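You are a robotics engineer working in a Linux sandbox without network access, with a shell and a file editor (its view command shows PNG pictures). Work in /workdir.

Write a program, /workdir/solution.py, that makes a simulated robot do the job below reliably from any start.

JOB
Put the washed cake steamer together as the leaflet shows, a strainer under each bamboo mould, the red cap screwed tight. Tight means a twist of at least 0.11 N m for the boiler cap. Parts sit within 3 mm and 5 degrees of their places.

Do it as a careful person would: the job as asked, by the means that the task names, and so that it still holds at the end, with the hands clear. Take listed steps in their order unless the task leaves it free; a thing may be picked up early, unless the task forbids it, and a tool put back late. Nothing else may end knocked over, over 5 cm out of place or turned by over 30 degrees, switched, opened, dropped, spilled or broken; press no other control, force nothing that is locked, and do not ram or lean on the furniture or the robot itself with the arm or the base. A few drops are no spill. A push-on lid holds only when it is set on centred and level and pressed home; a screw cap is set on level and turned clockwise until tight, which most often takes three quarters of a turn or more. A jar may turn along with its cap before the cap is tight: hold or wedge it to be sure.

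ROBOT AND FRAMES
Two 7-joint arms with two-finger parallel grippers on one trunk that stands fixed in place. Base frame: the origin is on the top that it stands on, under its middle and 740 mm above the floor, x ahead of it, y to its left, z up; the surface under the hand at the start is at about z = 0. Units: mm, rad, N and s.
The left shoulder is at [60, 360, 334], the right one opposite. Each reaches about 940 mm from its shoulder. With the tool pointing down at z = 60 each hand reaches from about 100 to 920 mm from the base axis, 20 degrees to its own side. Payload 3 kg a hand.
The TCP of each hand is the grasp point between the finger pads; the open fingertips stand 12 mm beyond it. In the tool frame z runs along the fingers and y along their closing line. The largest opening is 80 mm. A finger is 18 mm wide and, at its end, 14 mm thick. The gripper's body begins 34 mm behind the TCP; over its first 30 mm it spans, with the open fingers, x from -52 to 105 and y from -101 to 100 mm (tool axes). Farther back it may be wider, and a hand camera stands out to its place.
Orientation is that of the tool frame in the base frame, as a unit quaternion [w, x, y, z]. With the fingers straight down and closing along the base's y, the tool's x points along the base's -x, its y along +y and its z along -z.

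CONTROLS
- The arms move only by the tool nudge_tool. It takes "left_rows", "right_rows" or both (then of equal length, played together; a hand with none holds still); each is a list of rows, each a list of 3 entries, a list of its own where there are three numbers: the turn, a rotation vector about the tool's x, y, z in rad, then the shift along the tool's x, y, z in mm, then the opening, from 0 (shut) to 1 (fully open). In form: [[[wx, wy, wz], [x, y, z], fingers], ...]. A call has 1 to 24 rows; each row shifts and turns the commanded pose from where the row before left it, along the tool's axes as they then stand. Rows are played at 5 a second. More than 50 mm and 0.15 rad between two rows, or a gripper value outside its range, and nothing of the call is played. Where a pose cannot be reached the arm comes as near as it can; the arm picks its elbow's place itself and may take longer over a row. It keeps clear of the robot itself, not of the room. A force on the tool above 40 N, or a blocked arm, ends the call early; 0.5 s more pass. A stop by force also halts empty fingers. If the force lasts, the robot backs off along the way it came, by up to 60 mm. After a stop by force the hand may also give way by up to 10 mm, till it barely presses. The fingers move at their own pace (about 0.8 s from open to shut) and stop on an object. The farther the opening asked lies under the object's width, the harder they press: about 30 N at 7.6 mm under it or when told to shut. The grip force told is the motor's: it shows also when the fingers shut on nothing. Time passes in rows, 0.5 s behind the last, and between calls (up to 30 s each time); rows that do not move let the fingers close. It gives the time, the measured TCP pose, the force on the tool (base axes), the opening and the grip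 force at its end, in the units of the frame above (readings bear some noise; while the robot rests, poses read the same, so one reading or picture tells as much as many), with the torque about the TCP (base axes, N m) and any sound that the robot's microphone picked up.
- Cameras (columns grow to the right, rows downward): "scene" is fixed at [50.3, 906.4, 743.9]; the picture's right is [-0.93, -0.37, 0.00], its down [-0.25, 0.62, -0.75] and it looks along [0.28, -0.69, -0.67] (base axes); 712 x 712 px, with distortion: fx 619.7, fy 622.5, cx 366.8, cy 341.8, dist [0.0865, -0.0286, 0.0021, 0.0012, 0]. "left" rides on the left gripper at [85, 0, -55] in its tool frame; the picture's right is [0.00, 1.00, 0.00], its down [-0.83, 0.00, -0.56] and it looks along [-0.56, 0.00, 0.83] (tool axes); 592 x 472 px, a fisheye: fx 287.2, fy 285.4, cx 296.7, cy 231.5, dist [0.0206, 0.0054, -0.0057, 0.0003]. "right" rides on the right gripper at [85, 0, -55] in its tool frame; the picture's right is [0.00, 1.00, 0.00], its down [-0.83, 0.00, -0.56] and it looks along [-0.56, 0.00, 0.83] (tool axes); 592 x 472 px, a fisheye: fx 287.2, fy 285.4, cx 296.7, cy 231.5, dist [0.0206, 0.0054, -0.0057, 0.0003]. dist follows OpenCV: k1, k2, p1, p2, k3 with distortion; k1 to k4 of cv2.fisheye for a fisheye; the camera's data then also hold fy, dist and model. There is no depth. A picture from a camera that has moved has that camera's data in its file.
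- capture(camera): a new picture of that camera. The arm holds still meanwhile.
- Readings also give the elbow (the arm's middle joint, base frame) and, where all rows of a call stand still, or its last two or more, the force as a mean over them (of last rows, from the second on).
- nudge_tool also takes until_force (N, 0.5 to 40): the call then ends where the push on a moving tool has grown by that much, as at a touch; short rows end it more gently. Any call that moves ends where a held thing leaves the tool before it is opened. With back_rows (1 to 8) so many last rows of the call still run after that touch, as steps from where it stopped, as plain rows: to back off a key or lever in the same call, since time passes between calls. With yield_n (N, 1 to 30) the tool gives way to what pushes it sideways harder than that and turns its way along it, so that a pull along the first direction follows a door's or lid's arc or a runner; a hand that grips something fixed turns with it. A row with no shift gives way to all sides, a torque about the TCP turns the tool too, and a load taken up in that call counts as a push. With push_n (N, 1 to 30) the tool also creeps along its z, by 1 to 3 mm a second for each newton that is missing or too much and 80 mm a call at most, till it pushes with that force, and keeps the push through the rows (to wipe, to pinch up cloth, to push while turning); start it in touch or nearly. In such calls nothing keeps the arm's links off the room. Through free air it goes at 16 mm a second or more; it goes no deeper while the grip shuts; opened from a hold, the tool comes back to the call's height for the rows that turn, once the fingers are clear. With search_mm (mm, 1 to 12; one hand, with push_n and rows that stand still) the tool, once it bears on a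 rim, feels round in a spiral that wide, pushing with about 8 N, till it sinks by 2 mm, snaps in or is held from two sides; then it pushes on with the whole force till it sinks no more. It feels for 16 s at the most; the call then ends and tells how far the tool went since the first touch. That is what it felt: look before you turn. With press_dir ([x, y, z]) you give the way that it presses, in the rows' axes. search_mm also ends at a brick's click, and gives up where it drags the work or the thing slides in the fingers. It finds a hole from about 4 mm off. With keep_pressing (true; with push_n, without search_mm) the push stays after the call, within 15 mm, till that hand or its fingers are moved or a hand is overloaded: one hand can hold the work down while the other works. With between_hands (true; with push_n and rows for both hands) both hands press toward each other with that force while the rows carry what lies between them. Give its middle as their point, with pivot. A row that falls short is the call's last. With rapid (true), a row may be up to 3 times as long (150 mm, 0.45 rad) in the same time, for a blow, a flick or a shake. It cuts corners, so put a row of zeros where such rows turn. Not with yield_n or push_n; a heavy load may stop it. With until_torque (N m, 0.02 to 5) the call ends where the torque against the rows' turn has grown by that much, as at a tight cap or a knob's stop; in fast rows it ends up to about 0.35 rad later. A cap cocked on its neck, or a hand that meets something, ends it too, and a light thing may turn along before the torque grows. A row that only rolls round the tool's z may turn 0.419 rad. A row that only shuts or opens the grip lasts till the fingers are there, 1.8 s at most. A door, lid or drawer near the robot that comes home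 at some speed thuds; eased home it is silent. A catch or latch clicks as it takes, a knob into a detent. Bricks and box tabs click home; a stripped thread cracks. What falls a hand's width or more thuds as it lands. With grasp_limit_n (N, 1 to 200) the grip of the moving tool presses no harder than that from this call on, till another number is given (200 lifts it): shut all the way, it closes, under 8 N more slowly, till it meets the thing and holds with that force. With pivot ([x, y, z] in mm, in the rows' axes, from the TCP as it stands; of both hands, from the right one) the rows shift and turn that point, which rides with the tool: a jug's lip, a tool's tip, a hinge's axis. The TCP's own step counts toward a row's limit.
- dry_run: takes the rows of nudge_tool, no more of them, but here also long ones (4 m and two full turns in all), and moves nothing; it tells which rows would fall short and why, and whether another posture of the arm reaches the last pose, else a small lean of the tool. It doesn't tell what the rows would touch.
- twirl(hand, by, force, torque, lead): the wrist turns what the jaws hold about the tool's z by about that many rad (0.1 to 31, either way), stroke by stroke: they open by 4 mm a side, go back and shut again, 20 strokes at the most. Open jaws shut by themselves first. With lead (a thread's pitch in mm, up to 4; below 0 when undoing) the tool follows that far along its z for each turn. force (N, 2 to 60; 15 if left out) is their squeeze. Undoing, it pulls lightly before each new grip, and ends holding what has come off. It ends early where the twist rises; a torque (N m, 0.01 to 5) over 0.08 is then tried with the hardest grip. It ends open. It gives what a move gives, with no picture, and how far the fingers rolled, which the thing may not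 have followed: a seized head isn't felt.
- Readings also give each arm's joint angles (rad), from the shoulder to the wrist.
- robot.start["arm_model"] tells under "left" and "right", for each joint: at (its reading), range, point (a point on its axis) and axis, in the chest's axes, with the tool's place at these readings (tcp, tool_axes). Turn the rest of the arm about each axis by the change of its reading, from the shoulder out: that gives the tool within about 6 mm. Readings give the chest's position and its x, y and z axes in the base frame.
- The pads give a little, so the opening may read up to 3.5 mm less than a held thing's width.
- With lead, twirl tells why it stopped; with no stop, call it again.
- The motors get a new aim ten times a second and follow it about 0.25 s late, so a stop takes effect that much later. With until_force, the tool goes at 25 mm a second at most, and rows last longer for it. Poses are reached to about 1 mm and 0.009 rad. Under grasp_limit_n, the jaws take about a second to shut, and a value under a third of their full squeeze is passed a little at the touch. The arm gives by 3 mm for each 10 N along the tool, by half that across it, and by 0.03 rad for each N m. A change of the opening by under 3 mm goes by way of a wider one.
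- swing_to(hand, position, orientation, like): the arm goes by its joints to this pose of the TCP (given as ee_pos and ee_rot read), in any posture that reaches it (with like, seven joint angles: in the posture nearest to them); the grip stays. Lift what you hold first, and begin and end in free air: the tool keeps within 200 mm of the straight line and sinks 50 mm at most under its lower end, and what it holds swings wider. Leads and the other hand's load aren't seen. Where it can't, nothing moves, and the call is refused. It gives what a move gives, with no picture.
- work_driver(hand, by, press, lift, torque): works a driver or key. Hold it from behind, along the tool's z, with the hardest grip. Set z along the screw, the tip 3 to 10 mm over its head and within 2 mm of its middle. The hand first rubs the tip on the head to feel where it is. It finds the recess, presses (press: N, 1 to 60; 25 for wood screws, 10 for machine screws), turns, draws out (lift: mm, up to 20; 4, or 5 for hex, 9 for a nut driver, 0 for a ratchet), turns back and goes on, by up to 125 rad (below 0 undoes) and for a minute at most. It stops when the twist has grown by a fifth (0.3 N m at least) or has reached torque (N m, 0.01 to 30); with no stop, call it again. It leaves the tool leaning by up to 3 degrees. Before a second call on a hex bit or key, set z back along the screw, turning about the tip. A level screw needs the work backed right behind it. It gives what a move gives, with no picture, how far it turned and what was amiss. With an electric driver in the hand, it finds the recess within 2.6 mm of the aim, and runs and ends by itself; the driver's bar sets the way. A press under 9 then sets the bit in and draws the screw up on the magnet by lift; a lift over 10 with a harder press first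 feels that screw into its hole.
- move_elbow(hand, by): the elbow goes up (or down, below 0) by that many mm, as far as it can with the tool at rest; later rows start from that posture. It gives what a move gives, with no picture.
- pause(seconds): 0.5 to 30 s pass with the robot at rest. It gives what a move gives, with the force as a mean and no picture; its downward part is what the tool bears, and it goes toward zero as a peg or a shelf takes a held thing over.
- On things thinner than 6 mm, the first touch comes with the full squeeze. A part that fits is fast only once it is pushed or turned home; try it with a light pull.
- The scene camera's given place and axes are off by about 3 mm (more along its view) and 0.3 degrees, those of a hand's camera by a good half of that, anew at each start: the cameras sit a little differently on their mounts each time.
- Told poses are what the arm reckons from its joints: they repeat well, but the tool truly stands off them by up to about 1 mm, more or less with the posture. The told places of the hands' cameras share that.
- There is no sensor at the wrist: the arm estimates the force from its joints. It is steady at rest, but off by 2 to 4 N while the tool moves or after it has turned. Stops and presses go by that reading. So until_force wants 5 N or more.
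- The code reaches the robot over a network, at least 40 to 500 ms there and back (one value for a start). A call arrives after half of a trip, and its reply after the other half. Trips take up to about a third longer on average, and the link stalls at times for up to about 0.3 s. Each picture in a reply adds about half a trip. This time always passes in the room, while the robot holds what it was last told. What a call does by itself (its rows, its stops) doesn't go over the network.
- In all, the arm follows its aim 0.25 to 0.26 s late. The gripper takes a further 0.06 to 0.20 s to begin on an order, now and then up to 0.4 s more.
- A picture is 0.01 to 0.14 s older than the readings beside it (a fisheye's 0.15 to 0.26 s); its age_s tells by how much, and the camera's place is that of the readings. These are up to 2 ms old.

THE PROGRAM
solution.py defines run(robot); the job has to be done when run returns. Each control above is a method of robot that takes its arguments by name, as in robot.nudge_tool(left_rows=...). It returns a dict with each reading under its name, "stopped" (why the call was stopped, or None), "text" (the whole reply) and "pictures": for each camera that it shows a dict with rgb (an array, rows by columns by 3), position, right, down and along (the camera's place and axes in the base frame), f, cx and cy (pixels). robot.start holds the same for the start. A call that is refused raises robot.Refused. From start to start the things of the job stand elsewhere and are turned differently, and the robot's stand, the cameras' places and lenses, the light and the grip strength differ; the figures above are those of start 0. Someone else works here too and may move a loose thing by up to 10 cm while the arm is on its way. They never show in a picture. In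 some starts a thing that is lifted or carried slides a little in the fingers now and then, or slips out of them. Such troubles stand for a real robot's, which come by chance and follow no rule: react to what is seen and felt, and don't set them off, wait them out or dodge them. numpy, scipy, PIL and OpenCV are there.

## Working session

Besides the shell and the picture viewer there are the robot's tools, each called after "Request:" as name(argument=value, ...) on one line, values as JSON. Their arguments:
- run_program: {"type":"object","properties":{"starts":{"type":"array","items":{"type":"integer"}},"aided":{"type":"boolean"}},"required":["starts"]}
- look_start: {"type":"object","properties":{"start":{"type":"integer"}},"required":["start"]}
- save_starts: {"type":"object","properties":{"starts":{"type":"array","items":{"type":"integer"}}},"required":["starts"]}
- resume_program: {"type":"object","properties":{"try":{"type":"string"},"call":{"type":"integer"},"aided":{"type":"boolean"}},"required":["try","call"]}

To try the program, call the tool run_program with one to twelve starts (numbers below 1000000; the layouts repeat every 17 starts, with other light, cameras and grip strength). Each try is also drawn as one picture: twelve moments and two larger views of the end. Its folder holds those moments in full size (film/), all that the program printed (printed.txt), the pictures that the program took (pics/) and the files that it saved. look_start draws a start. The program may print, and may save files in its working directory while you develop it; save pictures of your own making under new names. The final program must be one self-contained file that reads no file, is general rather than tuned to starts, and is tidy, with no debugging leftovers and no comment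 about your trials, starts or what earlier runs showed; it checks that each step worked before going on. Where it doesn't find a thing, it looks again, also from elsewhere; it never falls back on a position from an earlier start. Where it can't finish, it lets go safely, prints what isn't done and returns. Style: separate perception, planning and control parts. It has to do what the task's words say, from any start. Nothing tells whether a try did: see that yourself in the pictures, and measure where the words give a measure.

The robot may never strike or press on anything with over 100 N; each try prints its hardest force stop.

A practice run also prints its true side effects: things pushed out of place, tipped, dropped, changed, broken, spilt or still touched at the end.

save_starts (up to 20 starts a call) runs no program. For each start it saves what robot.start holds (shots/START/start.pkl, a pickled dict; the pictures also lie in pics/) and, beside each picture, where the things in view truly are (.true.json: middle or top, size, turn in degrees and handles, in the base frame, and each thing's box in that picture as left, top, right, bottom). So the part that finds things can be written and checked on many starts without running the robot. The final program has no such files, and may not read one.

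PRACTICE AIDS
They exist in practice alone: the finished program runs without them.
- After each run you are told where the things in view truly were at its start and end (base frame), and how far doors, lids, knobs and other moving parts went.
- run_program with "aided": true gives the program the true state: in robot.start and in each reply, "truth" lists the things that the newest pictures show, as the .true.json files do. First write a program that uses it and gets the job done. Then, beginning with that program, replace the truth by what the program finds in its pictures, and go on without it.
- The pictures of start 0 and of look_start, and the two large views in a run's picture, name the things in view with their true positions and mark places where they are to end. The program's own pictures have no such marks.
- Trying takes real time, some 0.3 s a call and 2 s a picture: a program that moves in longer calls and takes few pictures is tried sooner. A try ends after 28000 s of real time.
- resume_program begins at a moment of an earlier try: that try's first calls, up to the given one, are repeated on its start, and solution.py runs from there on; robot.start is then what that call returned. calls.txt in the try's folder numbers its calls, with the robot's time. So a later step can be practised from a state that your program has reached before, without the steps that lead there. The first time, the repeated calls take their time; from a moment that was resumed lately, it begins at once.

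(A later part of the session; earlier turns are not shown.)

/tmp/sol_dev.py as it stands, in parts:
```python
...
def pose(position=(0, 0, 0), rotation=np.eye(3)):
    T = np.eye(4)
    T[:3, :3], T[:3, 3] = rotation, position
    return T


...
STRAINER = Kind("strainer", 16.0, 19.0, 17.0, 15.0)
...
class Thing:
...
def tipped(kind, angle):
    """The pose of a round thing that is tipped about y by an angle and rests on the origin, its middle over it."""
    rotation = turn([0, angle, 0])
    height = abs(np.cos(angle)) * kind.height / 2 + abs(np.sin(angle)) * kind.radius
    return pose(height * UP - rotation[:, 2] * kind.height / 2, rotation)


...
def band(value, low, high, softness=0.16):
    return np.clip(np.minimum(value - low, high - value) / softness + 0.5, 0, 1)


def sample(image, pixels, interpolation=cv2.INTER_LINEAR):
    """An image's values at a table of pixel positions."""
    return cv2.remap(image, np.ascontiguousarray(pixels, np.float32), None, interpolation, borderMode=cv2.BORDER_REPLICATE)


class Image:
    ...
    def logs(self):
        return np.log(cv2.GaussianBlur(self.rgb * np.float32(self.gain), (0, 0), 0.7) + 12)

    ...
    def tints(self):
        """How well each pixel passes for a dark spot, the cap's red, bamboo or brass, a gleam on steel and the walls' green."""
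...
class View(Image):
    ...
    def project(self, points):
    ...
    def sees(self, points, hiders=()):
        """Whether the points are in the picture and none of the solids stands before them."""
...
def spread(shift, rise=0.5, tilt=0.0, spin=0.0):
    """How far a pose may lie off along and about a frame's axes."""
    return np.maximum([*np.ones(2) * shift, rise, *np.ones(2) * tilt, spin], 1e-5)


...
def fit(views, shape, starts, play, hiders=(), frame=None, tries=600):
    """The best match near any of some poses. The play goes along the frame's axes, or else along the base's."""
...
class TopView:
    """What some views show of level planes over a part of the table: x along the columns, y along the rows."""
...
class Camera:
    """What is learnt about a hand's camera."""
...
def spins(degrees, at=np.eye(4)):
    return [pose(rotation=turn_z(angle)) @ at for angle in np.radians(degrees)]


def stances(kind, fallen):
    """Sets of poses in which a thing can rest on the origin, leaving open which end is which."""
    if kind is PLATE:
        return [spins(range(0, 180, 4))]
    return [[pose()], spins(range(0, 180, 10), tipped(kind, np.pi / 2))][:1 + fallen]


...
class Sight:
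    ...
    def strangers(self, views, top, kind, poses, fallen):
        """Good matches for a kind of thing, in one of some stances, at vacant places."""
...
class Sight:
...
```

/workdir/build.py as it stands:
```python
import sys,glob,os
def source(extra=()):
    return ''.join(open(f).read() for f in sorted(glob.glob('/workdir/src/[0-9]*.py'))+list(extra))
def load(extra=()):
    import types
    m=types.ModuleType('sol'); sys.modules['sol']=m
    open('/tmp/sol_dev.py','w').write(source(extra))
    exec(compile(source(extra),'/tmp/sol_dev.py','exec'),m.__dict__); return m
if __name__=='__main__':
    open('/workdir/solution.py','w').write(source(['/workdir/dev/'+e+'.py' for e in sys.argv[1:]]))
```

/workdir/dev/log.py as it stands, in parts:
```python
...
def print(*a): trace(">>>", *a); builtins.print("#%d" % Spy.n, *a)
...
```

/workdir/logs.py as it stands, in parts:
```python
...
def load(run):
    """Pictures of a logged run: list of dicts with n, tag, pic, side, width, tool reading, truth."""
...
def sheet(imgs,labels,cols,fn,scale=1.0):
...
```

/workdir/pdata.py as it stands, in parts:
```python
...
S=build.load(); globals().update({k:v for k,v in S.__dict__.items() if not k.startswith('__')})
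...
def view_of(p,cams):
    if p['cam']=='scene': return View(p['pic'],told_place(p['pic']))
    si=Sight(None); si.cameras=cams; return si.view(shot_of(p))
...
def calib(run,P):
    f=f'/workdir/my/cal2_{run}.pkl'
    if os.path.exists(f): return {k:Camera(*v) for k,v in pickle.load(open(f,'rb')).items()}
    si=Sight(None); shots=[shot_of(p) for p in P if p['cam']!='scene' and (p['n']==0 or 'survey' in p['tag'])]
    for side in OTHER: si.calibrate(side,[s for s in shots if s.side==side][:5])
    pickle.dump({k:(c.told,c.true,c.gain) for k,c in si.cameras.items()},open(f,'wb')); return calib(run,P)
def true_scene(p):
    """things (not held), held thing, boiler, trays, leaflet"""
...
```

```bash
cd /workdir; for s in 105:317 110:244 112:112; do echo == $s; grep -B3 -A1 "^  #${s#*:} " runs/024_start${s%:*}/trace.txt | cut -c1-230; done; grep -n "DROP over" -A60 runs/024_start111/trace.txt | cut -c1-220 | head -90
```

```text
== 105:317
  #314 t701 feel_way/enter/move nudge r 12 rows {'until_force': 10} [492.9, -386.9, 59.0] w58.2 F[0.3, 0.4, -1.3] 
  #315 t702 take/grip/set_fingers nudge r 1 rows  [493.1, -386.8, 58.9] w44.5 F[0.2, 0.8, -1.3] 
  #316 t704 take/back_out/move nudge r 5 rows  [493.2, -387.6, 104.5] w44.5 F[0.4, 0.6, -1.6] 
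  #317 t706 take/back_out/move nudge r 7 rows  [494.2, -387.2, 152.5] w0.0 F[-0.3, 1.5, -0.7] stopped in row 7 (right hand): the held thing left the tool; the commanded pose is now the measured one
>>> Trouble: the mould has left the fingers
== 110:244
      locate mould [ 482.6 -414.2    3.5] lean 0.2 moved [ 0.2  0.3 -0.6] e0.76 c0.72 v1.00 s0.74 err [-0.3 -0.3 -1. ] (true tilt 0)
  #242 t565 feel_way/enter/move nudge r 12 rows {'until_force': 10} [482.2, -415.3, 59.1] w58.5 F[1.3, 2.8, -0.1] head pan, tilt: [0.038, 1.04]
  #243 t566 take/grip/set_fingers nudge r 1 rows  [482.3, -415.4, 59.1] w44.1 F[1.3, 3.0, -0.3] head pan, tilt: [0.038, 1.04]
  #244 t569 take/back_out/move nudge r 5 rows  [482.5, -415.2, 104.3] w0.0 F[2.3, 2.1, 0.4] head pan, tilt: [0.038, 1.04] | stopped in row 5 (right hand): the held thing left the tool; the commanded pose is now the measured one
>>> Trouble: the mould has left the fingers
== 112:112
      locate nozzle plate [418.3 309.6   3.9] lean 0.3 moved [ 0.2 -0.3  0.5] e0.86 c0.95 v0.74 s0.90 err [ 0.2  0.5 -0.1] (true tilt 0)
  #110 t334 feel_way/enter/move nudge r 9 rows {'until_force': 10} [418.2, 310.0, 39.2] w54.1 F[-0.4, 0.2, -0.3] 
  #111 t335 take/grip/set_fingers nudge r 1 rows  [418.1, 310.0, 39.3] w27.2 F[-1.0, 0.9, -0.6] 
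  #112 t337 take/back_out/move nudge r 5 rows  [418.1, 310.2, 83.2] w1.4 F[-1.5, 1.3, -0.4] 
>>> Trouble: the nozzle plate has left the fingers
236:>>> DROP over strainer [288.1 -72.1 169. ] 0.08858597878596866
237-  #152 t393 attempt/work/do nudge r 3 rows  [288.1, -71.4, 175.4] w37.0 F[1.1, 0.8, 0.2] 
238-  #153 t395 attempt/work/do nudge r 1 rows  [288.1, -71.5, 175.4] w0.0 F[1.0, 0.8, 0.4] 
239->>> Trouble: the strainer has left the fingers
240-  #154 t398 go/rest/travel swing r dq0.016 [379.7, -360.1, 600.3] w0.0 F[-2.5, 1.8, 0.3] 
241-  #155 t401 shots_over/go/travel swing l dq0.046 [321.6, -91.3, 273.6] w44.4 F[3.0, -0.7, 0.3] 
242-  #156 t0 search/views_over/shots_over captu l  
243-      find_on_seat strainer [291.8 -96.3  97.7] lean 1.6 moved [-0.1  0.3 -4.8] e0.19 c0.35 v1.00 s0.26 err [-18.3 -41.5  -6.8] (true tilt 90)
244-      find_on_seat strainer [374.4  14.6  95.3] lean 1.9 moved [-3.2 -3.6 -7.2] e0.48 c0.48 v1.00 s0.48 err [64.7 69.7 -9.2] (true tilt 90)
245-      find_on_seat strainer [293.1  16.6  98.2] lean 1.1 moved [-0.5 -2.8 -4.3] e0.34 c0.34 v1.00 s0.34 err [-16.9  71.4  -6.3] (true tilt 90)
246-      strangers strainer [ 171.1 -268.9    5.1] lean 0.9 moved [ 0.2 -1.2  1.1] e0.44 c0.44 v1.00 s0.44 err [  -4.9 -237.     4.6] (true tilt 0)
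247-      strangers strainer [ 171.1 -268.7    5.2] lean 0.8 moved [0.  0.2 0.1] e0.44 c0.44 v1.00 s0.44 err [  -4.9 -236.9    4.7] (true tilt 0)
248-      strangers strainer [438.3  82.1   0.6] lean 0.8 moved [ 1.4 -0.2  0.6] e0.67 c0.67 v0.22 s0.55 err [ 128.4  137.1 -103.9] (true tilt 90)
249-      strangers strainer [438.4  82.1   0.6] lean 0.9 moved [ 0.1 -0.   0. ] e0.68 c0.68 v0.24 s0.56 err [ 128.5  137.1 -103.9] (true tilt 90)
250-      strangers strainer [ 260.7 -231.8    0.2] lean 0.3 moved [-0.2 -0.1  0.2] e0.51 c0.51 v0.45 s0.51 err [-115.3 -132.8 -100.3] (true tilt 0)
251-      strangers strainer [ 260.6 -231.8    0.3] lean 0.4 moved [-0.1 -0.   0.1] e0.51 c0.51 v0.45 s0.51 err [-115.5 -132.8 -100.2] (true tilt 0)
252-      rough_pose lying_strainer_shape [264.3  82.9  16. ] yaw -0.4 moved [3.4 8.1 0. ] e0.75 c0.75 v0.17 s0.57
253-      strangers strainer [264.1  82.7  16. ] lean 89.4 moved [-0.2 -0.2 -0. ] e0.78 c0.78 v0.19 s0.62 err [ 78.6 114.9   6.1] (true tilt 0)
254-      strangers strainer [264.1  82.7  16. ] lean 89.3 moved [-0. -0. -0.] e0.78 c0.78 v0.19 s0.62 err [ 78.6 114.9   6.1] (true tilt 0)
255-      rough_pose lying_strainer_shape [436.6  73.3  16.1] yaw -89.3 moved [1.7 0.5 0.1] e0.72 c0.72 v0.15 s0.54
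256-      strangers strainer [436.5  73.4  16.1] lean 90.0 moved [-0.1  0.1 -0. ] e0.74 c0.74 v0.16 s0.56 err [126.6 137.9 -97.9] (true tilt 90)
257-      strangers strainer [436.5  73.4  16. ] lean 90.0 moved [-0.  0. -0.] e0.74 c0.74 v0.16 s0.56 err [126.6 137.9 -98. ] (true tilt 90)
258-      rough_pose lying_strainer_shape [164.  174.8  16.1] yaw 8.9 moved [0.6 0.5 0.1] e0.23 c0.81 v1.00 s0.46
259-      strangers strainer [162.5 176.5  17.7] lean 93.8 moved [-1.5  1.7  1.6] e0.35 c0.82 v1.00 s0.54 err [ 76.9 195.1   7.1] (true tilt 0)
260-      rough_pose lying_strainer_shape [ 461.2 -220.6   16.1] yaw -92.2 moved [ 0.3 -1.4  0.1] e0.34 c0.70 v0.93 s0.48
261-      strangers strainer [ 461.3 -220.8   16.1] lean 91.9 moved [ 0.  -0.2  0. ] e0.34 c0.71 v0.93 s0.49 err [  85.8 -112.4  -94.2] (true tilt 0)
262-      rough_pose lying_strainer_shape [ 457.3 -136.7   15.9] yaw 158.8 moved [-2.9  0.7 -0.1] e0.16 c0.94 v0.57 s0.47
263-      strangers strainer [ 457.2 -136.7   15.8] lean 89.8 moved [-0.2 -0.  -0.1] e0.20 c0.94 v0.56 s0.50 err [ 72.3 -34.2 -94.2] (true tilt 0)
264-      rough_pose lying_strainer_shape [ 258.5 -239.3   16. ] yaw 87.0 moved [ 1.2 -0.3  0. ] e0.46 c0.92 v0.50 s0.65
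265-      strangers strainer [ 258.7 -239.3   16.1] lean 89.7 moved [0.2 0.  0.1] e0.47 c0.93 v0.50 s0.65 err [-116.9 -130.8  -93.9] (true tilt 0)
266-      strangers strainer [ 258.8 -239.5   16.2] lean 89.6 moved [ 0.1 -0.2  0.1] e0.47 c0.93 v0.52 s0.65 err [-116.9 -131.   -93.8] (true tilt 0)
267-      rough_pose lying_strainer_shape [332.7 -80.  113.3] yaw -59.4 moved [-5.1 -3.1  0. ] e0.36 c0.95 v1.00 s0.59
268-      strangers strainer [332.4 -79.8 113.3] lean 89.6 moved [-0.3  0.2  0. ] e0.35 c0.96 v1.00 s0.59 err [ 17.5 -16.7  -0.6] (true tilt 90)
269-      rough_pose lying_strainer_shape [ 341.9 -154.3  113.4] yaw 51.2 moved [ 3.1 -3.4  0.1] e0.29 c0.96 v1.00 s0.56
270-      strangers strainer [ 342.7 -155.2  113.8] lean 89.6 moved [ 0.8 -0.8  0.4] e0.30 c0.95 v1.00 s0.56 err [-27.3 -48.8   3.9] (true tilt 0)
271-      rough_pose lying_strainer_shape [273.   29.2 113.2] yaw 90.9 moved [ 0.  -1.6 -0.1] e0.23 c0.90 v0.97 s0.50
272-      strangers strainer [272.7  29.1 113.1] lean 90.3 moved [-0.2 -0.1 -0.1] e0.23 c0.91 v0.96 s0.50 err [-37.2  93.6  -0.9] (true tilt 90)
273-      rough_pose lying_strainer_shape [391.   27.5 113.2] yaw 86.5 moved [ 0.1 -1.4 -0.1] e0.23 c0.71 v0.89 s0.42
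274-      strangers strainer [390.9  27.5 113.3] lean 89.1 moved [-0.1  0.1  0.1] e0.25 c0.73 v0.87 s0.44 err [81.5 92.  -0.5] (true tilt 90)
275-      rough_pose lying_strainer_shape [262.2 -96.3 113.3] yaw -21.5 moved [0.8 3.4 0. ] e0.17 c0.58 v1.00 s0.34
276-      rough_pose lying_strainer_shape [332.8 -79.7 113.3] yaw 119.3 moved [0.3 0.1 0. ] e0.35 c0.95 v1.00 s0.59
277-      locate strainer [336.7 -77.  113.4] lean 90.0 moved [3.9 2.7 0.1] e0.35 c0.97 v1.00 s0.60 err [ 21.3 -14.2  -0.6] (true tilt 90)
278-      locate strainer [ 95.4 -16.4   0.7] lean 0.1 moved [ 1.   0.7 -0.1] e0.80 c0.80 v1.00 s0.80 err [0.4 0.6 0.2] (true tilt 0)
279-      locate strainer [175.5 -31.4  -0.4] lean 0.1 moved [ 0.2  0.7 -0. ] e0.73 c0.73 v1.00 s0.73 err [-0.5  0.6 -0.9] (true tilt 0)
280-  #157 t416 put_aside/take/set_fingers nudge l 1 rows  [321.7, -91.1, 273.6] w31.4 F[3.2, -0.4, -0.5] 
281-  #158 t419 take/go/travel swing l dq0.075 [331.7, -69.2, 187.0] w31.4 F[1.0, -1.0, -0.9] 
282-  #159 t0 put_aside/take/look captu l  
283-      rough_pose lying_strainer_shape [343.1 -72.1 113.1] yaw -51.4 moved [ 6.4  4.8 -0.3] e0.24 c0.22 v0.74 s0.23
284-      locate strainer [343.1 -71.7 113.1] lean 90.9 moved [-0.   0.4  0. ] e0.28 c0.21 v0.75 s0.25 err [27.1 -9.3 -1. ] (true tilt 90)
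285->>> Trouble: the strainer is no longer where it was
286-  #160 t422 shots_over/go/travel swing l dq0.006 [331.4, -108.4, 273.6] w31.4 F[2.7, -0.4, -1.1] 
287-  #161 t0 search/views_over/shots_over captu l  
288-      find_on_seat strainer [293.3 -95.8  97.3] lean 1.5 moved [ 1.4  0.7 -5.3] e0.25 c0.36 v1.00 s0.29 err [-16.8 -41.1  -7.3] (true tilt 90)
289-      find_on_seat strainer [376.4  15.4  99.2] lean 0.5 moved [-1.2 -2.8 -3.3] e0.35 c0.34 v1.00 s0.35 err [66.3 70.3 -5.3] (true tilt 90)
290-      find_on_seat strainer [295.5  16.4  98.8] lean 0.3 moved [ 1.9 -3.  -3.7] e0.37 c0.33 v1.00 s0.36 err [-14.6  71.4  -5.7] (true tilt 90)
291-      rough_pose lying_strainer_shape [258.5  75.8  16. ] yaw 131.6 moved [ 7.4  1.3 -0. ] e0.56 c0.56 v0.05 s0.36
292-      rough_pose lying_strainer_shape [437.8  81.1  16.1] yaw 179.5 moved [14.7  8.5  0.1] e0.80 c0.80 v0.15 s0.60
293-      strangers strainer [437.9  81.   16.1] lean 90.0 moved [ 0.1 -0.1  0. ] e0.80 c0.80 v0.15 s0.60 err [118.4 136.1 -97.9] (true tilt 90)
294-      strangers strainer [437.9  81.   16.1] lean 90.1 moved [ 0. -0.  0.] e0.80 c0.80 v0.15 s0.60 err [118.4 136.1 -97.9] (true tilt 90)
295-      rough_pose lying_strainer_shape [ 295.1 -238.5   16.2] yaw 74.8 moved [ 0.2 -9.8  0.2] e0.44 c0.95 v0.37 s0.62
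296-      strangers strainer [ 294.4 -238.7   16.3] lean 90.0 moved [-0.7 -0.1  0.1] e0.44 c0.94 v0.37 s0.62 err [ -79.2 -130.5  -93.7] (true tilt 0)
```

View /workdir/runs/024_start111/film.png

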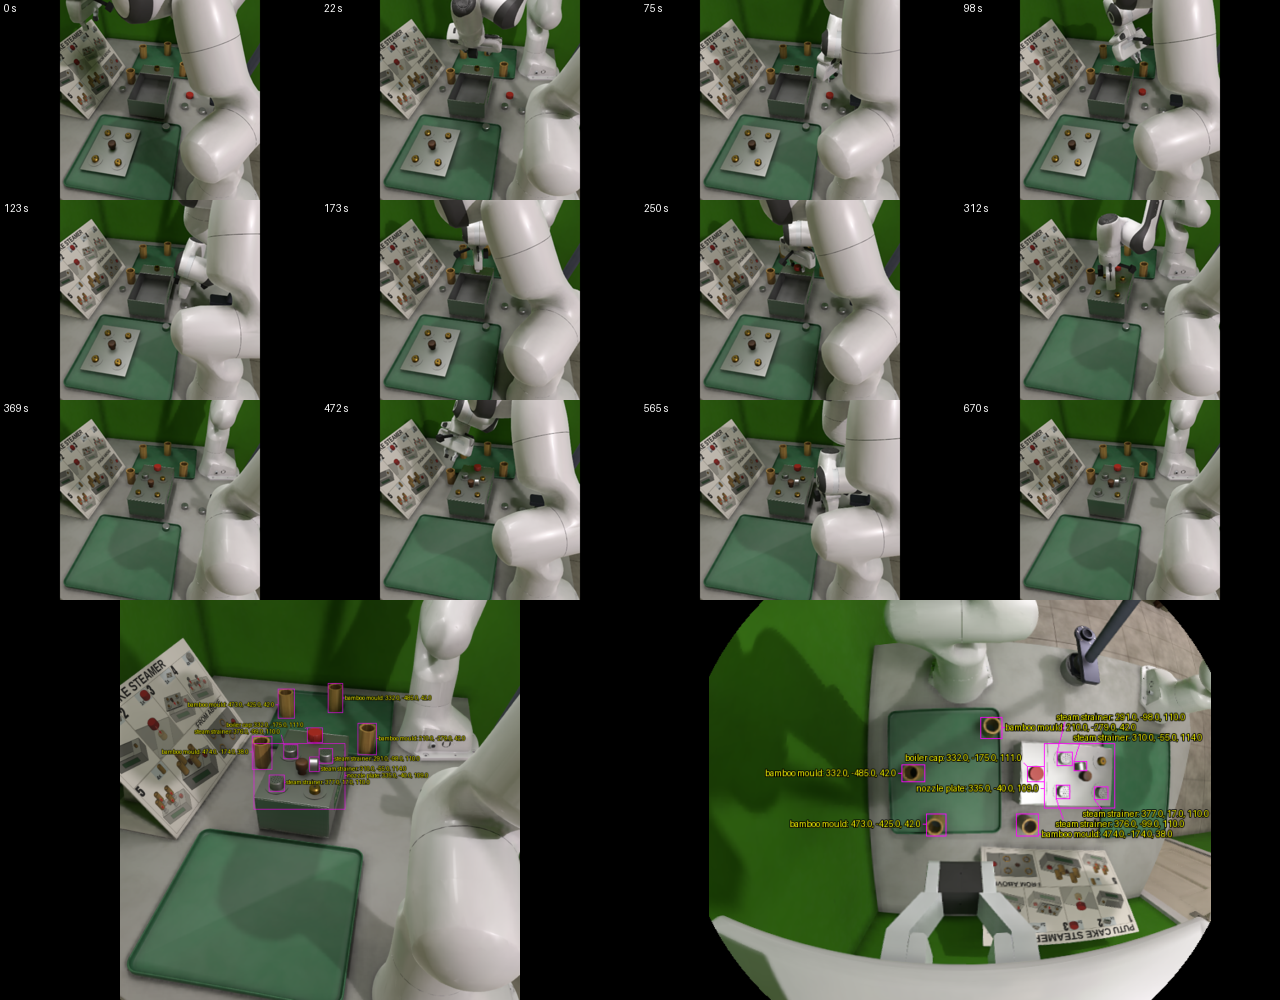

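```bash
cd /workdir; grep -n "no longer" runs/024_start111/trace.txt; awk 'NR>330' runs/024_start111/trace.txt | grep -E "true tilt 90|^  #|>>>" | grep -vE "err \[ *-?[0-9]{2,3}\.[0-9]? +-?[0-9]+" | cut -c1-200 | head -60
```

```text
285:>>> Trouble: the strainer is no longer where it was
439:>>> Trouble: the strainer is no longer where it was
  #164 t449 shots_over/go/travel swing l dq0.041 [285.4, -159.3, 273.7] w31.4 F[2.2, -2.0, -1.3] 
  #165 t0 search/views_over/shots_over captu l  
      right_way_round strainer [310.4 -57.6  93.4] lean 1.1 moved [-0.4  0.6  0. ] e0.41 c0.12 v0.92 s0.30 err [  0.6  -2.6 -11.1] (true tilt 90)
      strangers strainer [310.7 -58.2 112.3] lean 179.2 moved [-0.5  0.1 -0.1] e0.47 c0.47 v1.00 s0.47 err [  0.6  -3.2 -11.2] (true tilt 90)
  #166 t472 shots_over/go/travel swing l dq0.022 [456.0, -140.2, 176.4] w31.4 F[1.0, -1.2, -1.0] 
  #167 t0 search/views_over/shots_over captu l  
  #168 t486 shots_over/go/travel swing l dq0.015 [198.4, -120.6, 176.6] w31.4 F[3.8, -1.5, -2.5] 
  #169 t0 search/views_over/shots_over captu l  
      strangers strainer [301.1 -56.4 111.3] lean 90.3 moved [ 0.9  0.4 -0.9] e0.60 c0.19 v0.83 s0.44 err [ 0.5  0.3 -2.7] (true tilt 90)
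      strangers strainer [301.1 -56.2 111.3] lean 90.3 moved [-0.   0.2 -0. ] e0.60 c0.19 v0.84 s0.44 err [ 0.5  0.4 -2.8] (true tilt 90)
  #170 t508 put_aside/take/set_fingers nudge l 1 rows  [198.2, -120.6, 176.4] w44.4 F[3.0, -1.0, -3.3] 
  #171 t510 take/go/travel swing l dq0.014 [319.0, -186.8, 158.8] w44.4 F[3.2, 0.0, -2.4] 
  #172 t0 put_aside/take/look captu l  
  #173 t521 take/go/travel swing l dq0.036 [315.4, -190.7, 159.3] w44.4 F[3.4, 0.9, -1.3] 
  #174 t0 put_aside/take/look captu l  
  #175 t0 do/put_aside/take dry_r l  every row is in reach
  #176 t526 feel_way/enter/move nudge l 1 rows {'until_force': 10} [308.0, -196.4, 159.0] w44.4 F[2.2, 1.4, 1.1] 
  #177 t527 feel_way/enter/move nudge l 1 rows {'until_force': 10} [308.1, -196.5, 153.7] w44.4 F[-0.1, -1.1, 1.0] 
  #178 t0 put_aside/take/look captu l  
  #179 t531 take/back_out/move nudge l 1 rows  [308.4, -196.7, 158.5] w44.4 F[-0.5, -2.9, -0.3] 
  #180 t532 take/back_out/move nudge l 1 rows  [315.6, -190.6, 158.6] w44.4 F[-0.1, -2.9, 0.7] 
  #181 t533 take/go/travel swing l dq0.036 [302.5, -203.0, 158.6] w44.4 F[0.6, -2.1, -0.3] 
  #182 t0 put_aside/take/look captu l  
>>> Trouble: the strainer is no longer where it was
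  #183 t536 shots_over/go/travel swing l dq0.003 [332.5, -190.7, 176.1] w44.4 F[-2.0, -1.0, -0.8] 
  #184 t0 search/views_over/shots_over captu l  
  #185 t554 take/go/travel swing l dq0.042 [174.8, -32.2, 121.6] w44.4 F[-2.6, -2.6, 1.7] 
  #186 t0 do/take/look captu l  
  #187 t0 work/do/take dry_r l  every row is in reach
  #188 t561 feel_way/enter/move nudge l 4 rows {'until_force': 10} [175.4, -32.6, 61.4] w44.4 F[1.9, 0.4, -0.7] 
  #189 t563 feel_way/enter/move nudge l 2 rows {'until_force': 10} [175.2, -32.3, 42.4] w44.4 F[-2.1, 1.0, -2.3] 
  #190 t0 do/take/look captu l  
  #191 t565 feel_way/enter/move nudge l 7 rows {'until_force': 10} [175.0, -32.7, 16.8] w44.4 F[0.6, -1.1, 4.8] 
  #192 t566 take/grip/set_fingers nudge l 1 rows  [175.0, -32.7, 16.7] w30.3 F[0.7, -1.0, 4.9] 
  #193 t568 take/back_out/move nudge l 5 rows  [175.1, -32.1, 62.0] w30.3 F[1.6, -0.4, -0.5] 
  #194 t570 take/back_out/move nudge l 6 rows  [174.8, -31.6, 121.6] w30.3 F[0.3, -1.5, 1.9] 
  #195 t0 fit_on/bring/look captu l  
  #196 t572 bring/go/travel swing l dq0.026 [314.9, -86.7, 176.7] w30.3 F[1.1, 0.5, 2.4] 
  #197 t0 fit_on/over_seat/look captu l  
  #198 t574 fit_on/enter/move nudge l 2 rows  [291.0, -98.1, 176.0] w30.3 F[2.7, -1.2, 1.9] 
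  #199 t0 fit_on/over_seat/look captu l  
  #200 t577 fit_on/enter/move nudge l 9 rows {'until_force': 10} [291.0, -98.3, 142.1] w30.3 F[-3.8, -0.5, 1.4] 
  #201 t0 fit_on/over_seat/look captu l  
  #202 t579 do/fit_on/move nudge l 2 rows {'until_force': 10} [291.1, -98.5, 136.1] w30.3 F[1.0, 2.1, -1.2] 
  #203 t582 do/fit_on/move nudge l 10 rows {'until_force': 6} [290.5, -98.6, 116.6] w30.3 F[-0.1, -0.7, -1.5] stopped in row 10 (left hand): the force on the tool changed by as much as was asked; the 
  #204 t583 release/let_go/set_fingers nudge l 1 rows  [290.5, -98.6, 116.5] w45.5 F[-0.1, -0.6, -1.6] 
  #205 t585 fit_on/release/move nudge l 4 rows  [290.7, -98.0, 175.7] w45.5 F[-0.1, 0.3, -2.8] 
  #206 t0 fit_on/release/look captu l  
  #207 t586 release/back_out/move nudge l 2 rows  [314.6, -87.6, 175.7] w45.5 F[0.7, 0.4, 0.3] 
  #208 t0 fit_on/release/look captu l  
  #209 t596 take/go/travel swing l dq0.012 [167.2, -29.0, 162.6] w45.5 F[1.8, -4.6, 0.0] 
  #210 t597 take/go/travel swing l dq0.016 [167.5, -29.6, 122.7] w45.5 F[1.1, -2.7, 0.0] 
  #211 t0 do/take/look captu l  
  #212 t0 work/do/take dry_r l  every row is in reach
  #213 t608 feel_way/enter/move nudge l 7 rows {'until_force': 10} [95.2, -15.7, 62.1] w45.5 F[-1.2, -1.0, -0.8] 
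  #214 t609 feel_way/enter/move nudge l 2 rows {'until_force': 10} [95.1, -16.0, 43.9] w45.5 F[-0.3, 0.3, -0.8] 
  #215 t0 do/take/look captu l  
  #216 t612 feel_way/enter/move nudge l 7 rows {'until_force': 10} [94.6, -16.5, 17.0] w45.5 F[-0.2, 1.7, 2.6] 
  #217 t613 take/grip/set_fingers nudge l 1 rows  [94.6, -16.6, 17.2] w31.1 F[-0.1, 1.1, 2.4] 
  #218 t615 take/back_out/move nudge l 5 rows  [94.2, -15.8, 62.3] w31.1 F[0.3, -0.6, 0.0] 
```

```bash
cd /workdir; cat q2.py; cat t_right.py | head -40
```

```text
from pdata import *
run=sys.argv[1]; ns=list(map(int,sys.argv[2:]))
st,P=logs.load(run)
ims=[];lab=[]
for p in P:
    if p['n'] in ns and p['cam']!='scene':
        ims.append((255*(p['pic']['rgb']/255)**0.8).astype(np.uint8)); lab.append(f"{p['n']} {p['cam']}")
logs.sheet(ims,lab,min(3,len(ims)),'my/a.png')
import sys; argv=sys.argv; sys.argv=['x']
from fake import *
np.set_printoptions(precision=1,suppress=True,linewidth=200)
def setup(n,kind,q,seed):
    f=Fake(n%17); j=Job(f); rng=np.random.default_rng(seed); sc=j.scene
    sc.boiler,sc.leaflet,sc.trays,sc.walls,sc.surveyed=f.boiler,f.leaflet,f.trays,f.walls,True
    if kind is not CAP:
        for t in f.things:
            if t.kind is PLATE: t.pose=f.boiler@pose(PLATE_SEAT)
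            if t.kind is CAP: t.pose=f.boiler@pose(CAP_SEAT)
    if kind is MOULD: f.things[:]=[t for t in f.things if t.kind is not STRAINER]
    t=[t for t in f.things if t.kind is kind][seed%COUNTS[kind]]; at=t.middle
    feet=[Solid(pose([60,y,0]),75,0,300) for y in (-360,360)]
    for _ in range(2000):
        p=at+rng.random()*(f.boiler[:3,3]-at)+rng.normal(0,45,3); t.pose=pose([p[0],p[1],f.scene.ground(p)],turn_z(rng.uniform(0,6.3)))@tipped(kind,q*np.pi/2)
        ends=np.array([t.pose[:3,3]+t.pose[:3,2]*k*kind.height for k in (0.2,0.5,0.8)])
        if not f.scene.on_boiler(p) and min(o.distance(ends).min() for o in solids_in(f.scene,t)+feet)>kind.radius: break
    if 'ROLL' in os.environ:
        so=solids_in(f.scene,t)+[Solid(pose([60,y,0]),*p) for y in (-360,360) for p in ((75,0,300),((80,98),0,14,(-70,0)))]
        ax=t.pose[:3,2]; way=np.cross(ax,UP)*rng.choice([-1,1]) if q==1 else turn_z(rng.uniform(0,6.3))[0]
        def gap(T):
            a=np.linspace(0,2*np.pi,24); pts=carry(T,[(kind.radius*np.cos(b),kind.radius*np.sin(b),z) for b in a for z in np.linspace(0,kind.height,5)])
            return min(o.distance(pts).min() for o in so)
        for _ in range(200):
            for T in [shifted(t.pose,2*way)]+[pose(t.middle+1.5*way,turn_z(s))@pose(-t.middle)@t.pose for s in (0.05,-0.05)]*(q==1):
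                if gap(T)>0.3 and T[0,3]>-40 and T[1,3]<620: t.pose=T; break
            else: break
    sc.things=[Thing(o.kind,o.pose.copy(),f.scene.on_boiler(o.middle)) for o in f.things]
    for s,h in j.hands.items():
        f.q[s]=j.planner.rest[s]; f.aim[s]=h.arm.tool_pose(f.q[s]); h.read(f.reply()); h.aim=h.pose
    mine=sc.things[f.things.index(t)]
    return f,j,t,mine
if __name__=='__main__':
    kind={'c':CAP,'s':STRAINER,'m':MOULD}[argv[1]]; q=int(argv[2]); ok=0
    seeds=range(int(argv[3]),int(argv[4]))
    for n in seeds:
        f,j,t,mine=setup(n,kind,q,n); t0=time.time(); at=mine.middle; d0=np.degrees(np.arctan2(*mine.pose[1::-1,2]))
        gap=min(o.distance(at[None])[0] for o in solids_in(j.scene,mine) if o.half[-1]>8)
        try:
            for _ in range(7):
```

```bash
cd /workdir; export OMP_NUM_THREADS=1 OPENBLAS_NUM_THREADS=1; sed -n 415,520p runs/024_start111/trace.txt | grep -vE "rough_pose|find_on_seat|v0\.[0-4]" | cut -c1-170 | head -50; cat > q20.py <<'E'
from pdata import *
run=sys.argv[1]; at=np.array(list(map(float,sys.argv[2].split(',')))); ns=list(map(int,sys.argv[3:]))
st,P=logs.load(run); cams=calib(run,P); ims=[];lab=[]
for p in P:
    if p['n'] in ns and p['cam']!='scene':
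        v=view_of(p,cams); c=v.project(at[None])[0]; h=287*55/np.linalg.norm(at-v.position)
        g=np.stack(np.meshgrid(np.arange(320),np.arange(320)),-1)/320*2*h+c-h
        ims.append(sample((255*(v.rgb/255)**0.9).astype(np.uint8),g,cv2.INTER_CUBIC)); lab.append(f"{p['n']} d{np.linalg.norm(at-v.position):.0f}")
logs.sheet(ims,lab,min(4,len(ims)),'my/a.png')
E
python3 q20.py 024_start111 310,-55,114 156 159 161 163 165 169 184 197
```

```text
  #170 t508 put_aside/take/set_fingers nudge l 1 rows  [198.2, -120.6, 176.4] w44.4 F[3.0, -1.0, -3.3] 
  #171 t510 take/go/travel swing l dq0.014 [319.0, -186.8, 158.8] w44.4 F[3.2, 0.0, -2.4] 
  #172 t0 put_aside/take/look captu l  
      locate strainer [ 311.5 -207.   113.6] lean 88.6 moved [-0.1 -0.2 -0. ] e0.40 c0.77 v1.00 s0.55 err [-62.1 -98.8   3.8] (true tilt 0)
      strangers strainer [195.7 -54.2   0.5] lean 0.1 moved [-2.1  1.6  0.5] e0.49 c0.49 v1.00 s0.49 err [ 19.7 -22.2   0. ] (true tilt 0)
      strangers strainer [ 172.9 -262.9    4.3] lean 0.2 moved [-1.  -3.   0.3] e0.43 c0.43 v0.70 s0.43 err [  -3.1 -230.9    3.8] (true tilt 0)
  #173 t521 take/go/travel swing l dq0.036 [315.4, -190.7, 159.3] w44.4 F[3.4, 0.9, -1.3] 
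  #174 t0 put_aside/take/look captu l  
      locate strainer [ 304.3 -213.   113.3] lean 88.3 moved [-0.2  0.1 -0.1] e0.41 c0.77 v1.00 s0.56 err [ -68.7 -105.     3.6] (true tilt 0)
      strangers strainer [193.1 -55.5   0.2] lean 0.2 moved [-0.2  0.5  0.2] e0.42 c0.42 v1.00 s0.42 err [ 17.1 -23.5  -0.3] (true tilt 0)
  #175 t0 do/put_aside/take dry_r l  every row is in reach
  #176 t526 feel_way/enter/move nudge l 1 rows {'until_force': 10} [308.0, -196.4, 159.0] w44.4 F[2.2, 1.4, 1.1] 
  #177 t527 feel_way/enter/move nudge l 1 rows {'until_force': 10} [308.1, -196.5, 153.7] w44.4 F[-0.1, -1.1, 1.0] 
  #178 t0 put_aside/take/look captu l  
      locate strainer [ 294.3 -218.2  113.1] lean 88.7 moved [-0.2 -0.1 -0. ] e0.25 c0.74 v1.00 s0.45 err [ -77.3 -110.8    3.3] (true tilt 0)
  #179 t531 take/back_out/move nudge l 1 rows  [308.4, -196.7, 158.5] w44.4 F[-0.5, -2.9, -0.3] 
  #180 t532 take/back_out/move nudge l 1 rows  [315.6, -190.6, 158.6] w44.4 F[-0.1, -2.9, 0.7] 
  #181 t533 take/go/travel swing l dq0.036 [302.5, -203.0, 158.6] w44.4 F[0.6, -2.1, -0.3] 
  #182 t0 put_aside/take/look captu l  
      locate strainer [ 292.9 -217.7  112.9] lean 88.3 moved [-4.8 -0.1 -0.1] e0.08 c0.57 v1.00 s0.28 err [ -87.6 -110.3    3.2] (true tilt 0)
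>>> Trouble: the strainer is no longer where it was
  #183 t536 shots_over/go/travel swing l dq0.003 [332.5, -190.7, 176.1] w44.4 F[-2.0, -1.0, -0.8] 
  #184 t0 search/views_over/shots_over captu l  
      strangers strainer [194.9 -54.5   1.6] lean 0.9 moved [-2.3  1.4  1.6] e0.48 c0.48 v1.00 s0.48 err [ 18.9 -22.4   1.1] (true tilt 0)
      strangers strainer [194.7 -54.5   1.7] lean 1.0 moved [-0.2  0.   0.1] e0.49 c0.49 v1.00 s0.49 err [ 18.7 -22.3   1.2] (true tilt 0)
      strangers strainer [ 167.  -265.     4.1] lean 2.5 moved [-0.2 -1.1  0.1] e0.47 c0.47 v0.70 s0.47 err [  -9.  -233.4    3.6] (true tilt 0)
      strangers strainer [ 167.  -265.     4.1] lean 2.9 moved [ 0. -0. -0.] e0.47 c0.47 v0.70 s0.47 err [  -9.  -233.5    3.6] (true tilt 0)
      strangers strainer [ 268.8 -243.1   15.9] lean 92.2 moved [-0.7 -0.3 -0.2] e0.33 c0.90 v1.00 s0.56 err [-102.4 -135.9  -94.5] (true tilt 0)
      strangers strainer [276.6  12.9 114. ] lean 87.7 moved [ 1.  -0.4  0.1] e0.31 c0.89 v0.98 s0.54 err [-27.5  60.4   0.3] (true tilt 90)
      locate strainer [175.1 -31.8  -0.2] lean 0.2 moved [-0.4 -0.4  0.2] e0.82 c0.82 v1.00 s0.82 err [-0.9  0.2 -0.7] (true tilt 0)
      locate strainer [ 95.5 -16.6   0.7] lean 0.1 moved [ 0.1 -0.2  0.1] e0.79 c0.79 v1.00 s0.79 err [0.5 0.4 0.2] (true tilt 0)
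  #185 t554 take/go/travel swing l dq0.042 [174.8, -32.2, 121.6] w44.4 F[-2.6, -2.6, 1.7] 
  #186 t0 do/take/look captu l  
      locate strainer [175.1 -32.2  -0.1] lean 0.2 moved [ 0.  -0.5  0.1] e0.68 c0.89 v1.00 s0.77 err [-0.9 -0.3 -0.6] (true tilt 0)
  #187 t0 work/do/take dry_r l  every row is in reach
  #188 t561 feel_way/enter/move nudge l 4 rows {'until_force': 10} [175.4, -32.6, 61.4] w44.4 F[1.9, 0.4, -0.7] 
  #189 t563 feel_way/enter/move nudge l 2 rows {'until_force': 10} [175.2, -32.3, 42.4] w44.4 F[-2.1, 1.0, -2.3] 
  #190 t0 do/take/look captu l  
      locate strainer [175.4 -32.2  -0. ] lean 0.2 moved [0.3 0.1 0.1] e0.77 c0.90 v1.00 s0.83 err [-0.6 -0.2 -0.5] (true tilt 0)
  #191 t565 feel_way/enter/move nudge l 7 rows {'until_force': 10} [175.0, -32.7, 16.8] w44.4 F[0.6, -1.1, 4.8] 
  #192 t566 take/grip/set_fingers nudge l 1 rows  [175.0, -32.7, 16.7] w30.3 F[0.7, -1.0, 4.9] 
  #193 t568 take/back_out/move nudge l 5 rows  [175.1, -32.1, 62.0] w30.3 F[1.6, -0.4, -0.5] 
  #194 t570 take/back_out/move nudge l 6 rows  [174.8, -31.6, 121.6] w30.3 F[0.3, -1.5, 1.9] 
  #195 t0 fit_on/bring/look captu l  
      in_hand strainer [175.3 -31.8 105.1] lean 0.5 moved [-0.  -0.3  0.1] e0.67 c0.91 v0.73 s0.77 err [-0.7  0.1  0.6] (true tilt 0)
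      in_hand strainer [175.2 -31.8 105.1] lean 0.6 moved [-0.  -0.2  2.1] e0.68 c0.91 v0.72 s0.77 err [-0.7  0.1  0.6] (true tilt 0)
  #196 t572 bring/go/travel swing l dq0.026 [314.9, -86.7, 176.7] w30.3 F[1.1, 0.5, 2.4] 
  #197 t0 fit_on/over_seat/look captu l  
      in_hand strainer [315.4 -87.  159.7] lean 0.1 moved [0. 0. 0.] e0.73 c0.91 v0.72 s0.80 err [-0.6  0.   0.2] (true tilt 0)
      in_hand strainer [315.5 -86.9 159.7] lean 0.2 moved [0.1 0.1 2. ] e0.74 c0.91 v0.72 s0.80 err [-0.5  0.   0.2] (true tilt 0)
```

View /workdir/my/a.png

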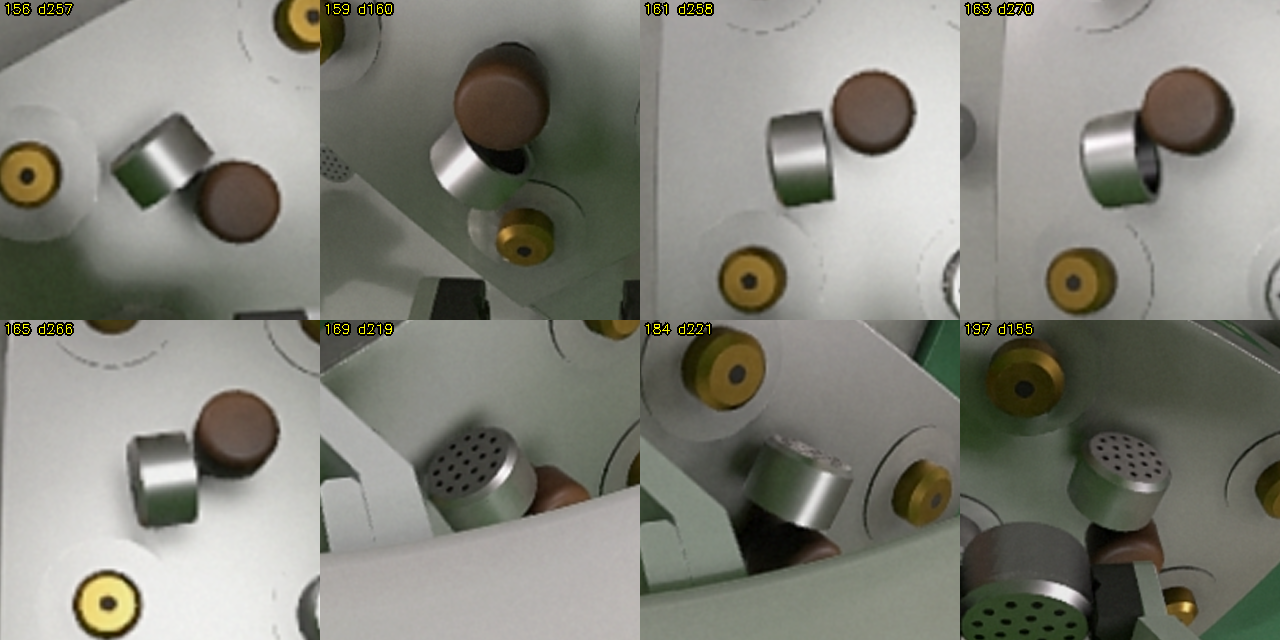

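```bash
cd /workdir; grep -l "lying.pkl" *.py; cat $(grep -l "dump.*lying.pkl" *.py | head -1)
```

```text
q14.py
q15.py
q17.py
q18.py
from pdata import *
# data set: views with a lying strainer or cap (true place), a few per situation
D=[]
for run in ['023_start105','023_start106','023_start107','023_start108','016_start70','016_start71','016_start73','016_start74','016_start76','016_start77']:
    st,P=logs.load(run); cams=calib(run,P); seen=set()
    for p in P:
        if p['cam']=='scene' or not p['truth']: continue
        for t in p['truth']:
            if t['name'] in ('steam strainer','boiler cap') and 60<t['tilt']<120 and t['centre'][2]<30:
                v=view_of(p,cams); c=np.array(t['centre'],float); d=np.linalg.norm(v.position-c)
                key=(t['name'],tuple(np.round(v.position/50)),tuple(np.round(c/20)))
                if d>380 or not v.sees(c[None]+np.array([(0,0,0),(20,0,0),(-20,0,0),(0,20,0),(0,-20,0)])).all() or key in seen: continue
                if p['reading'][p['cam']+'_gripper_force']>5 and p['reading'][p['cam']+'_width']>10: continue
                seen.add(key); D.append(dict(run=run,p=p,t=t,cams={k:(c.told,c.true,c.gain) for k,c in cams.items()}))
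                print(run,p['n'],p['tag'][-30:],t['name'],t['centre'],t['yaw'],'d%.0f'%d)
pickle.dump(D,open('my/lying.pkl','wb'))
```

```bash
cd /workdir; export OMP_NUM_THREADS=1 OPENBLAS_NUM_THREADS=1; cat > q21.py <<'E'
from pdata import *
D=[d for d in pickle.load(open('my/lying.pkl','rb')) if d['t']['name']=='steam strainer']
for run in ['024_start111','024_start109','024_start110','024_start112']:
    st,P=logs.load(run); cams=calib(run,P); seen=set()
    for p in P:
        if p['cam']=='scene' or not p['truth']: continue
        for t in p['truth']:
            if t['name']=='steam strainer' and 60<t['tilt']<120:
                v=view_of(p,cams); c=np.array(t['centre'],float); d=np.linalg.norm(v.position-c)
                key=(t['name'],tuple(np.round(v.position/30)),tuple(np.round(c/20)))
                if d>380 or not v.sees(c[None]+np.array([(0,0,0),(20,0,0),(-20,0,0),(0,20,0),(0,-20,0)])).all() or key in seen: continue
                if p['reading'][p['cam']+'_gripper_force']>5 and p['reading'][p['cam']+'_width']>10: continue
                seen.add(key); e=dict(run=run,p=p,t=t,cams={k:(c.told,c.true,c.gain) for k,c in cams.items()})
                print(run,p['n'],p['tag'][-30:],t['name'],t['centre'],t['yaw'],'d%.0f'%d)
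                ref=[x for x in D if x['run']==run and np.linalg.norm(c-x['t']['centre'])<3]
                if ref: e['pose']=ref[0]['pose']
                else:
                    m=fit([v],strainer_shape,[pose(c)@s@tipped(STRAINER,np.pi/2)@pose([16,0,0]) for s in spins(range(0,360,15))],spread(0.7,0.5,0.01,0.1),(),pose(c)); e['pose']=m.pose; print('   ',m.pose[:3,2],Thing(STRAINER,m.pose).middle,m.edges)
                D.append(e)
pickle.dump(D,open('my/lying2.pkl','wb')); print(len(D))
E
python3 q21.py
```

```text
024_start111 156 recover/search/views_over steam strainer [310.0, -55.0, 114.0] -81.0 d257
    [-0.99 -0.15 -0.01] [309.51 -54.95 113.91] 0.6724854683732377
024_start111 159 do/put_aside/take steam strainer [310.0, -55.0, 114.0] -81.0 d160
024_start111 161 recover/search/views_over steam strainer [310.0, -55.0, 114.0] -81.0 d258
024_start111 163 recover/search/views_over steam strainer [310.0, -55.0, 114.0] -81.0 d270
024_start111 165 recover/search/views_over steam strainer [310.0, -55.0, 114.0] -81.0 d266
024_start111 167 recover/search/views_over steam strainer [310.0, -55.0, 114.0] -81.0 d236
024_start111 184 recover/search/views_over steam strainer [310.0, -55.0, 114.0] -81.0 d221
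024_start111 206 do/fit_on/release steam strainer [310.0, -55.0, 114.0] -81.0 d173
024_start111 208 do/fit_on/release steam strainer [310.0, -55.0, 114.0] -81.0 d156
024_start111 232 do/fit_on/release steam strainer [310.0, -55.0, 114.0] -81.0 d188
024_start111 234 do/fit_on/release steam strainer [310.0, -55.0, 114.0] -81.0 d211
45
```

```bash
cd /workdir; export OMP_NUM_THREADS=1 OPENBLAS_NUM_THREADS=1; cat > q22.py <<'E'
from pdata import *
D=pickle.load(open('my/lying2.pkl','rb')); S.FOUND=0.3
def variant(v,name):
    logs_=v.logs(); white=logs_.min(2); T=v.tints.copy(); kind,size,low,soft=name.split(',')
    if kind=='med': w=np.uint8(40*white); g=(np.float32(w)-cv2.medianBlur(w,int(size)))/40
    if kind=='top': g=cv2.morphologyEx(white,cv2.MORPH_TOPHAT,cv2.getStructuringElement(cv2.MORPH_ELLIPSE,(int(size),)*2))
    if kind=='none': g=0*white
    T[...,3]=band(g,float(low),9,float(soft)); v.tints=T
for name in sys.argv[1:]:
  out=[]
  for i,d in enumerate(D):
    p,t=d['p'],d['t']; kind=STRAINER
    v=view_of(p,{k:Camera(*c) for k,c in d['cams'].items()}); c=np.array(t['centre'],float); variant(v,name)
    dist=np.linalg.norm(v.position-c)
    if dist<200: continue
    sc,held=true_scene(p); sc.things=[th for th in sc.things if np.linalg.norm(th.t['centre']-c)>1]; si=Sight(sc); sc.disturbed=True
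    if sc.boiler is None: sc.boiler=pose([350,-2000,0])
    top=TopView([v],v.position[:2]-260,v.position[:2]+260)
    for m in si.strangers([v],top,kind,stances(kind,True)[1],True):
        out.append((i,dist,np.linalg.norm(Thing(kind,m.pose).middle-c),m.edges,m.colours,m.score,*Thing(kind,m.pose).middle))
    out.append((i,dist,999,0,0,0,0,0,0))
  np.save(f'my/ly_{name}.npy',np.array(out))
E
cat > q23.py <<'E'
import numpy as np,glob,sys
np.set_printoptions(precision=2,suppress=True,linewidth=220)
for f in sorted(glob.glob('my/ly_*.npy')):
    R=np.load(f); T=[];F=[]
    for i in np.unique(R[:,0]):
        r=R[R[:,0]==i]; t=r[r[:,2]<9]; fa=r[r[:,2]>20]
        T.append(t[t[:,5].argmax(),3:6] if len(t) else [0,0,0]); F.append(fa[fa[:,5].argmax(),3:6])
    T,F=np.array(T),np.array(F); print(f,'found',((T[:,2]>.52)&(T[:,2]>F[:,2])).sum(),'false',((F[:,2]>.52)&(T[:,2]<F[:,2])).sum(),'anyfalse',(F[:,2]>.52).sum(),'of',len(T))
    if len(sys.argv)>1: print(' T',T[:,2]);print(' e',T[:,0]); print(' F',F[:,2]);print(' e',F[:,0])
E
(python3 q22.py med,61,0.2,0.3 top,31,0.25,0.3 > my/o0.txt 2>&1 &); timeout 560 python3 q22.py top,21,0.2,0.3 top,31,0.4,0.4; sleep 10; cat my/o0.txt; python3 q23.py 1
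```

```text
my/ly_med,61,0.2,0.3.npy found 18 false 9 anyfalse 11 of 28
 T [0.69 0.58 0.57 0.67 0.66 0.64 0.7  0.73 0.69 0.76 0.78 0.77 0.71 0.76 0.63 0.61 0.55 0.54 0.6  0.51 0.64 0.   0.   0.   0.   0.54 0.37 0.74]
 e [0.56 0.46 0.49 0.47 0.49 0.45 0.52 0.58 0.51 0.62 0.65 0.64 0.55 0.63 0.4  0.44 0.46 0.32 0.44 0.28 0.42 0.   0.   0.   0.   0.35 0.35 0.74]
 F [0.49 0.48 0.7  0.44 0.49 0.66 0.38 0.45 0.47 0.49 0.41 0.47 0.45 0.46 0.48 0.57 0.63 0.61 0.47 0.   0.51 0.59 0.54 0.56 0.54 0.51 0.56 0.55]
 e [0.34 0.24 0.51 0.13 0.25 0.65 0.19 0.33 0.15 0.16 0.51 0.3  0.26 0.13 0.19 0.34 0.44 0.38 0.6  0.   0.21 0.35 0.28 0.29 0.28 0.2  0.33 0.28]
my/ly_top,21,0.2,0.3.npy found 26 false 0 anyfalse 3 of 28
 T [0.68 0.61 0.   0.67 0.66 0.64 0.65 0.68 0.62 0.76 0.68 0.75 0.63 0.72 0.62 0.57 0.58 0.57 0.64 0.55 0.64 0.72 0.77 0.73 0.74 0.   0.54 0.7 ]
 e [0.5  0.45 0.   0.48 0.49 0.44 0.53 0.57 0.49 0.63 0.65 0.64 0.55 0.6  0.4  0.44 0.47 0.33 0.44 0.31 0.42 0.61 0.7  0.72 0.61 0.   0.31 0.74]
 F [0.54 0.53 0.39 0.46 0.4  0.54 0.49 0.45 0.5  0.5  0.48 0.42 0.42 0.45 0.46 0.49 0.35 0.46 0.49 0.   0.51 0.51 0.51 0.52 0.45 0.46 0.42 0.  ]
 e [0.56 0.31 0.23 0.11 0.06 0.35 0.82 0.15 0.84 0.5  0.52 0.42 0.06 0.11 0.13 0.49 0.38 0.51 0.36 0.   0.19 0.33 0.2  0.23 0.11 0.18 0.36 0.  ]
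my/ly_top,31,0.4,0.4.npy found 22 false 5 anyfalse 11 of 28
 T [0.7  0.6  0.5  0.67 0.66 0.62 0.7  0.72 0.68 0.76 0.75 0.77 0.66 0.76 0.62 0.54 0.53 0.54 0.6  0.51 0.61 0.71 0.77 0.   0.72 0.   0.33 0.7 ]
 e [0.56 0.46 0.45 0.47 0.5  0.4  0.53 0.57 0.51 0.62 0.65 0.64 0.56 0.63 0.4  0.44 0.45 0.33 0.44 0.29 0.4  0.61 0.7  0.   0.61 0.   0.24 0.74]
 F [0.64 0.49 0.63 0.46 0.38 0.55 0.49 0.51 0.38 0.52 0.42 0.47 0.55 0.44 0.4  0.46 0.55 0.38 0.54 0.   0.56 0.52 0.52 0.56 0.57 0.6  0.62 0.39]
 e [0.56 0.29 0.47 0.12 0.21 0.35 0.82 0.86 0.16 0.52 0.11 0.14 0.28 0.11 0.12 0.45 0.46 0.37 0.57 0.   0.28 0.32 0.25 0.41 0.32 0.41 0.54 0.38]
```

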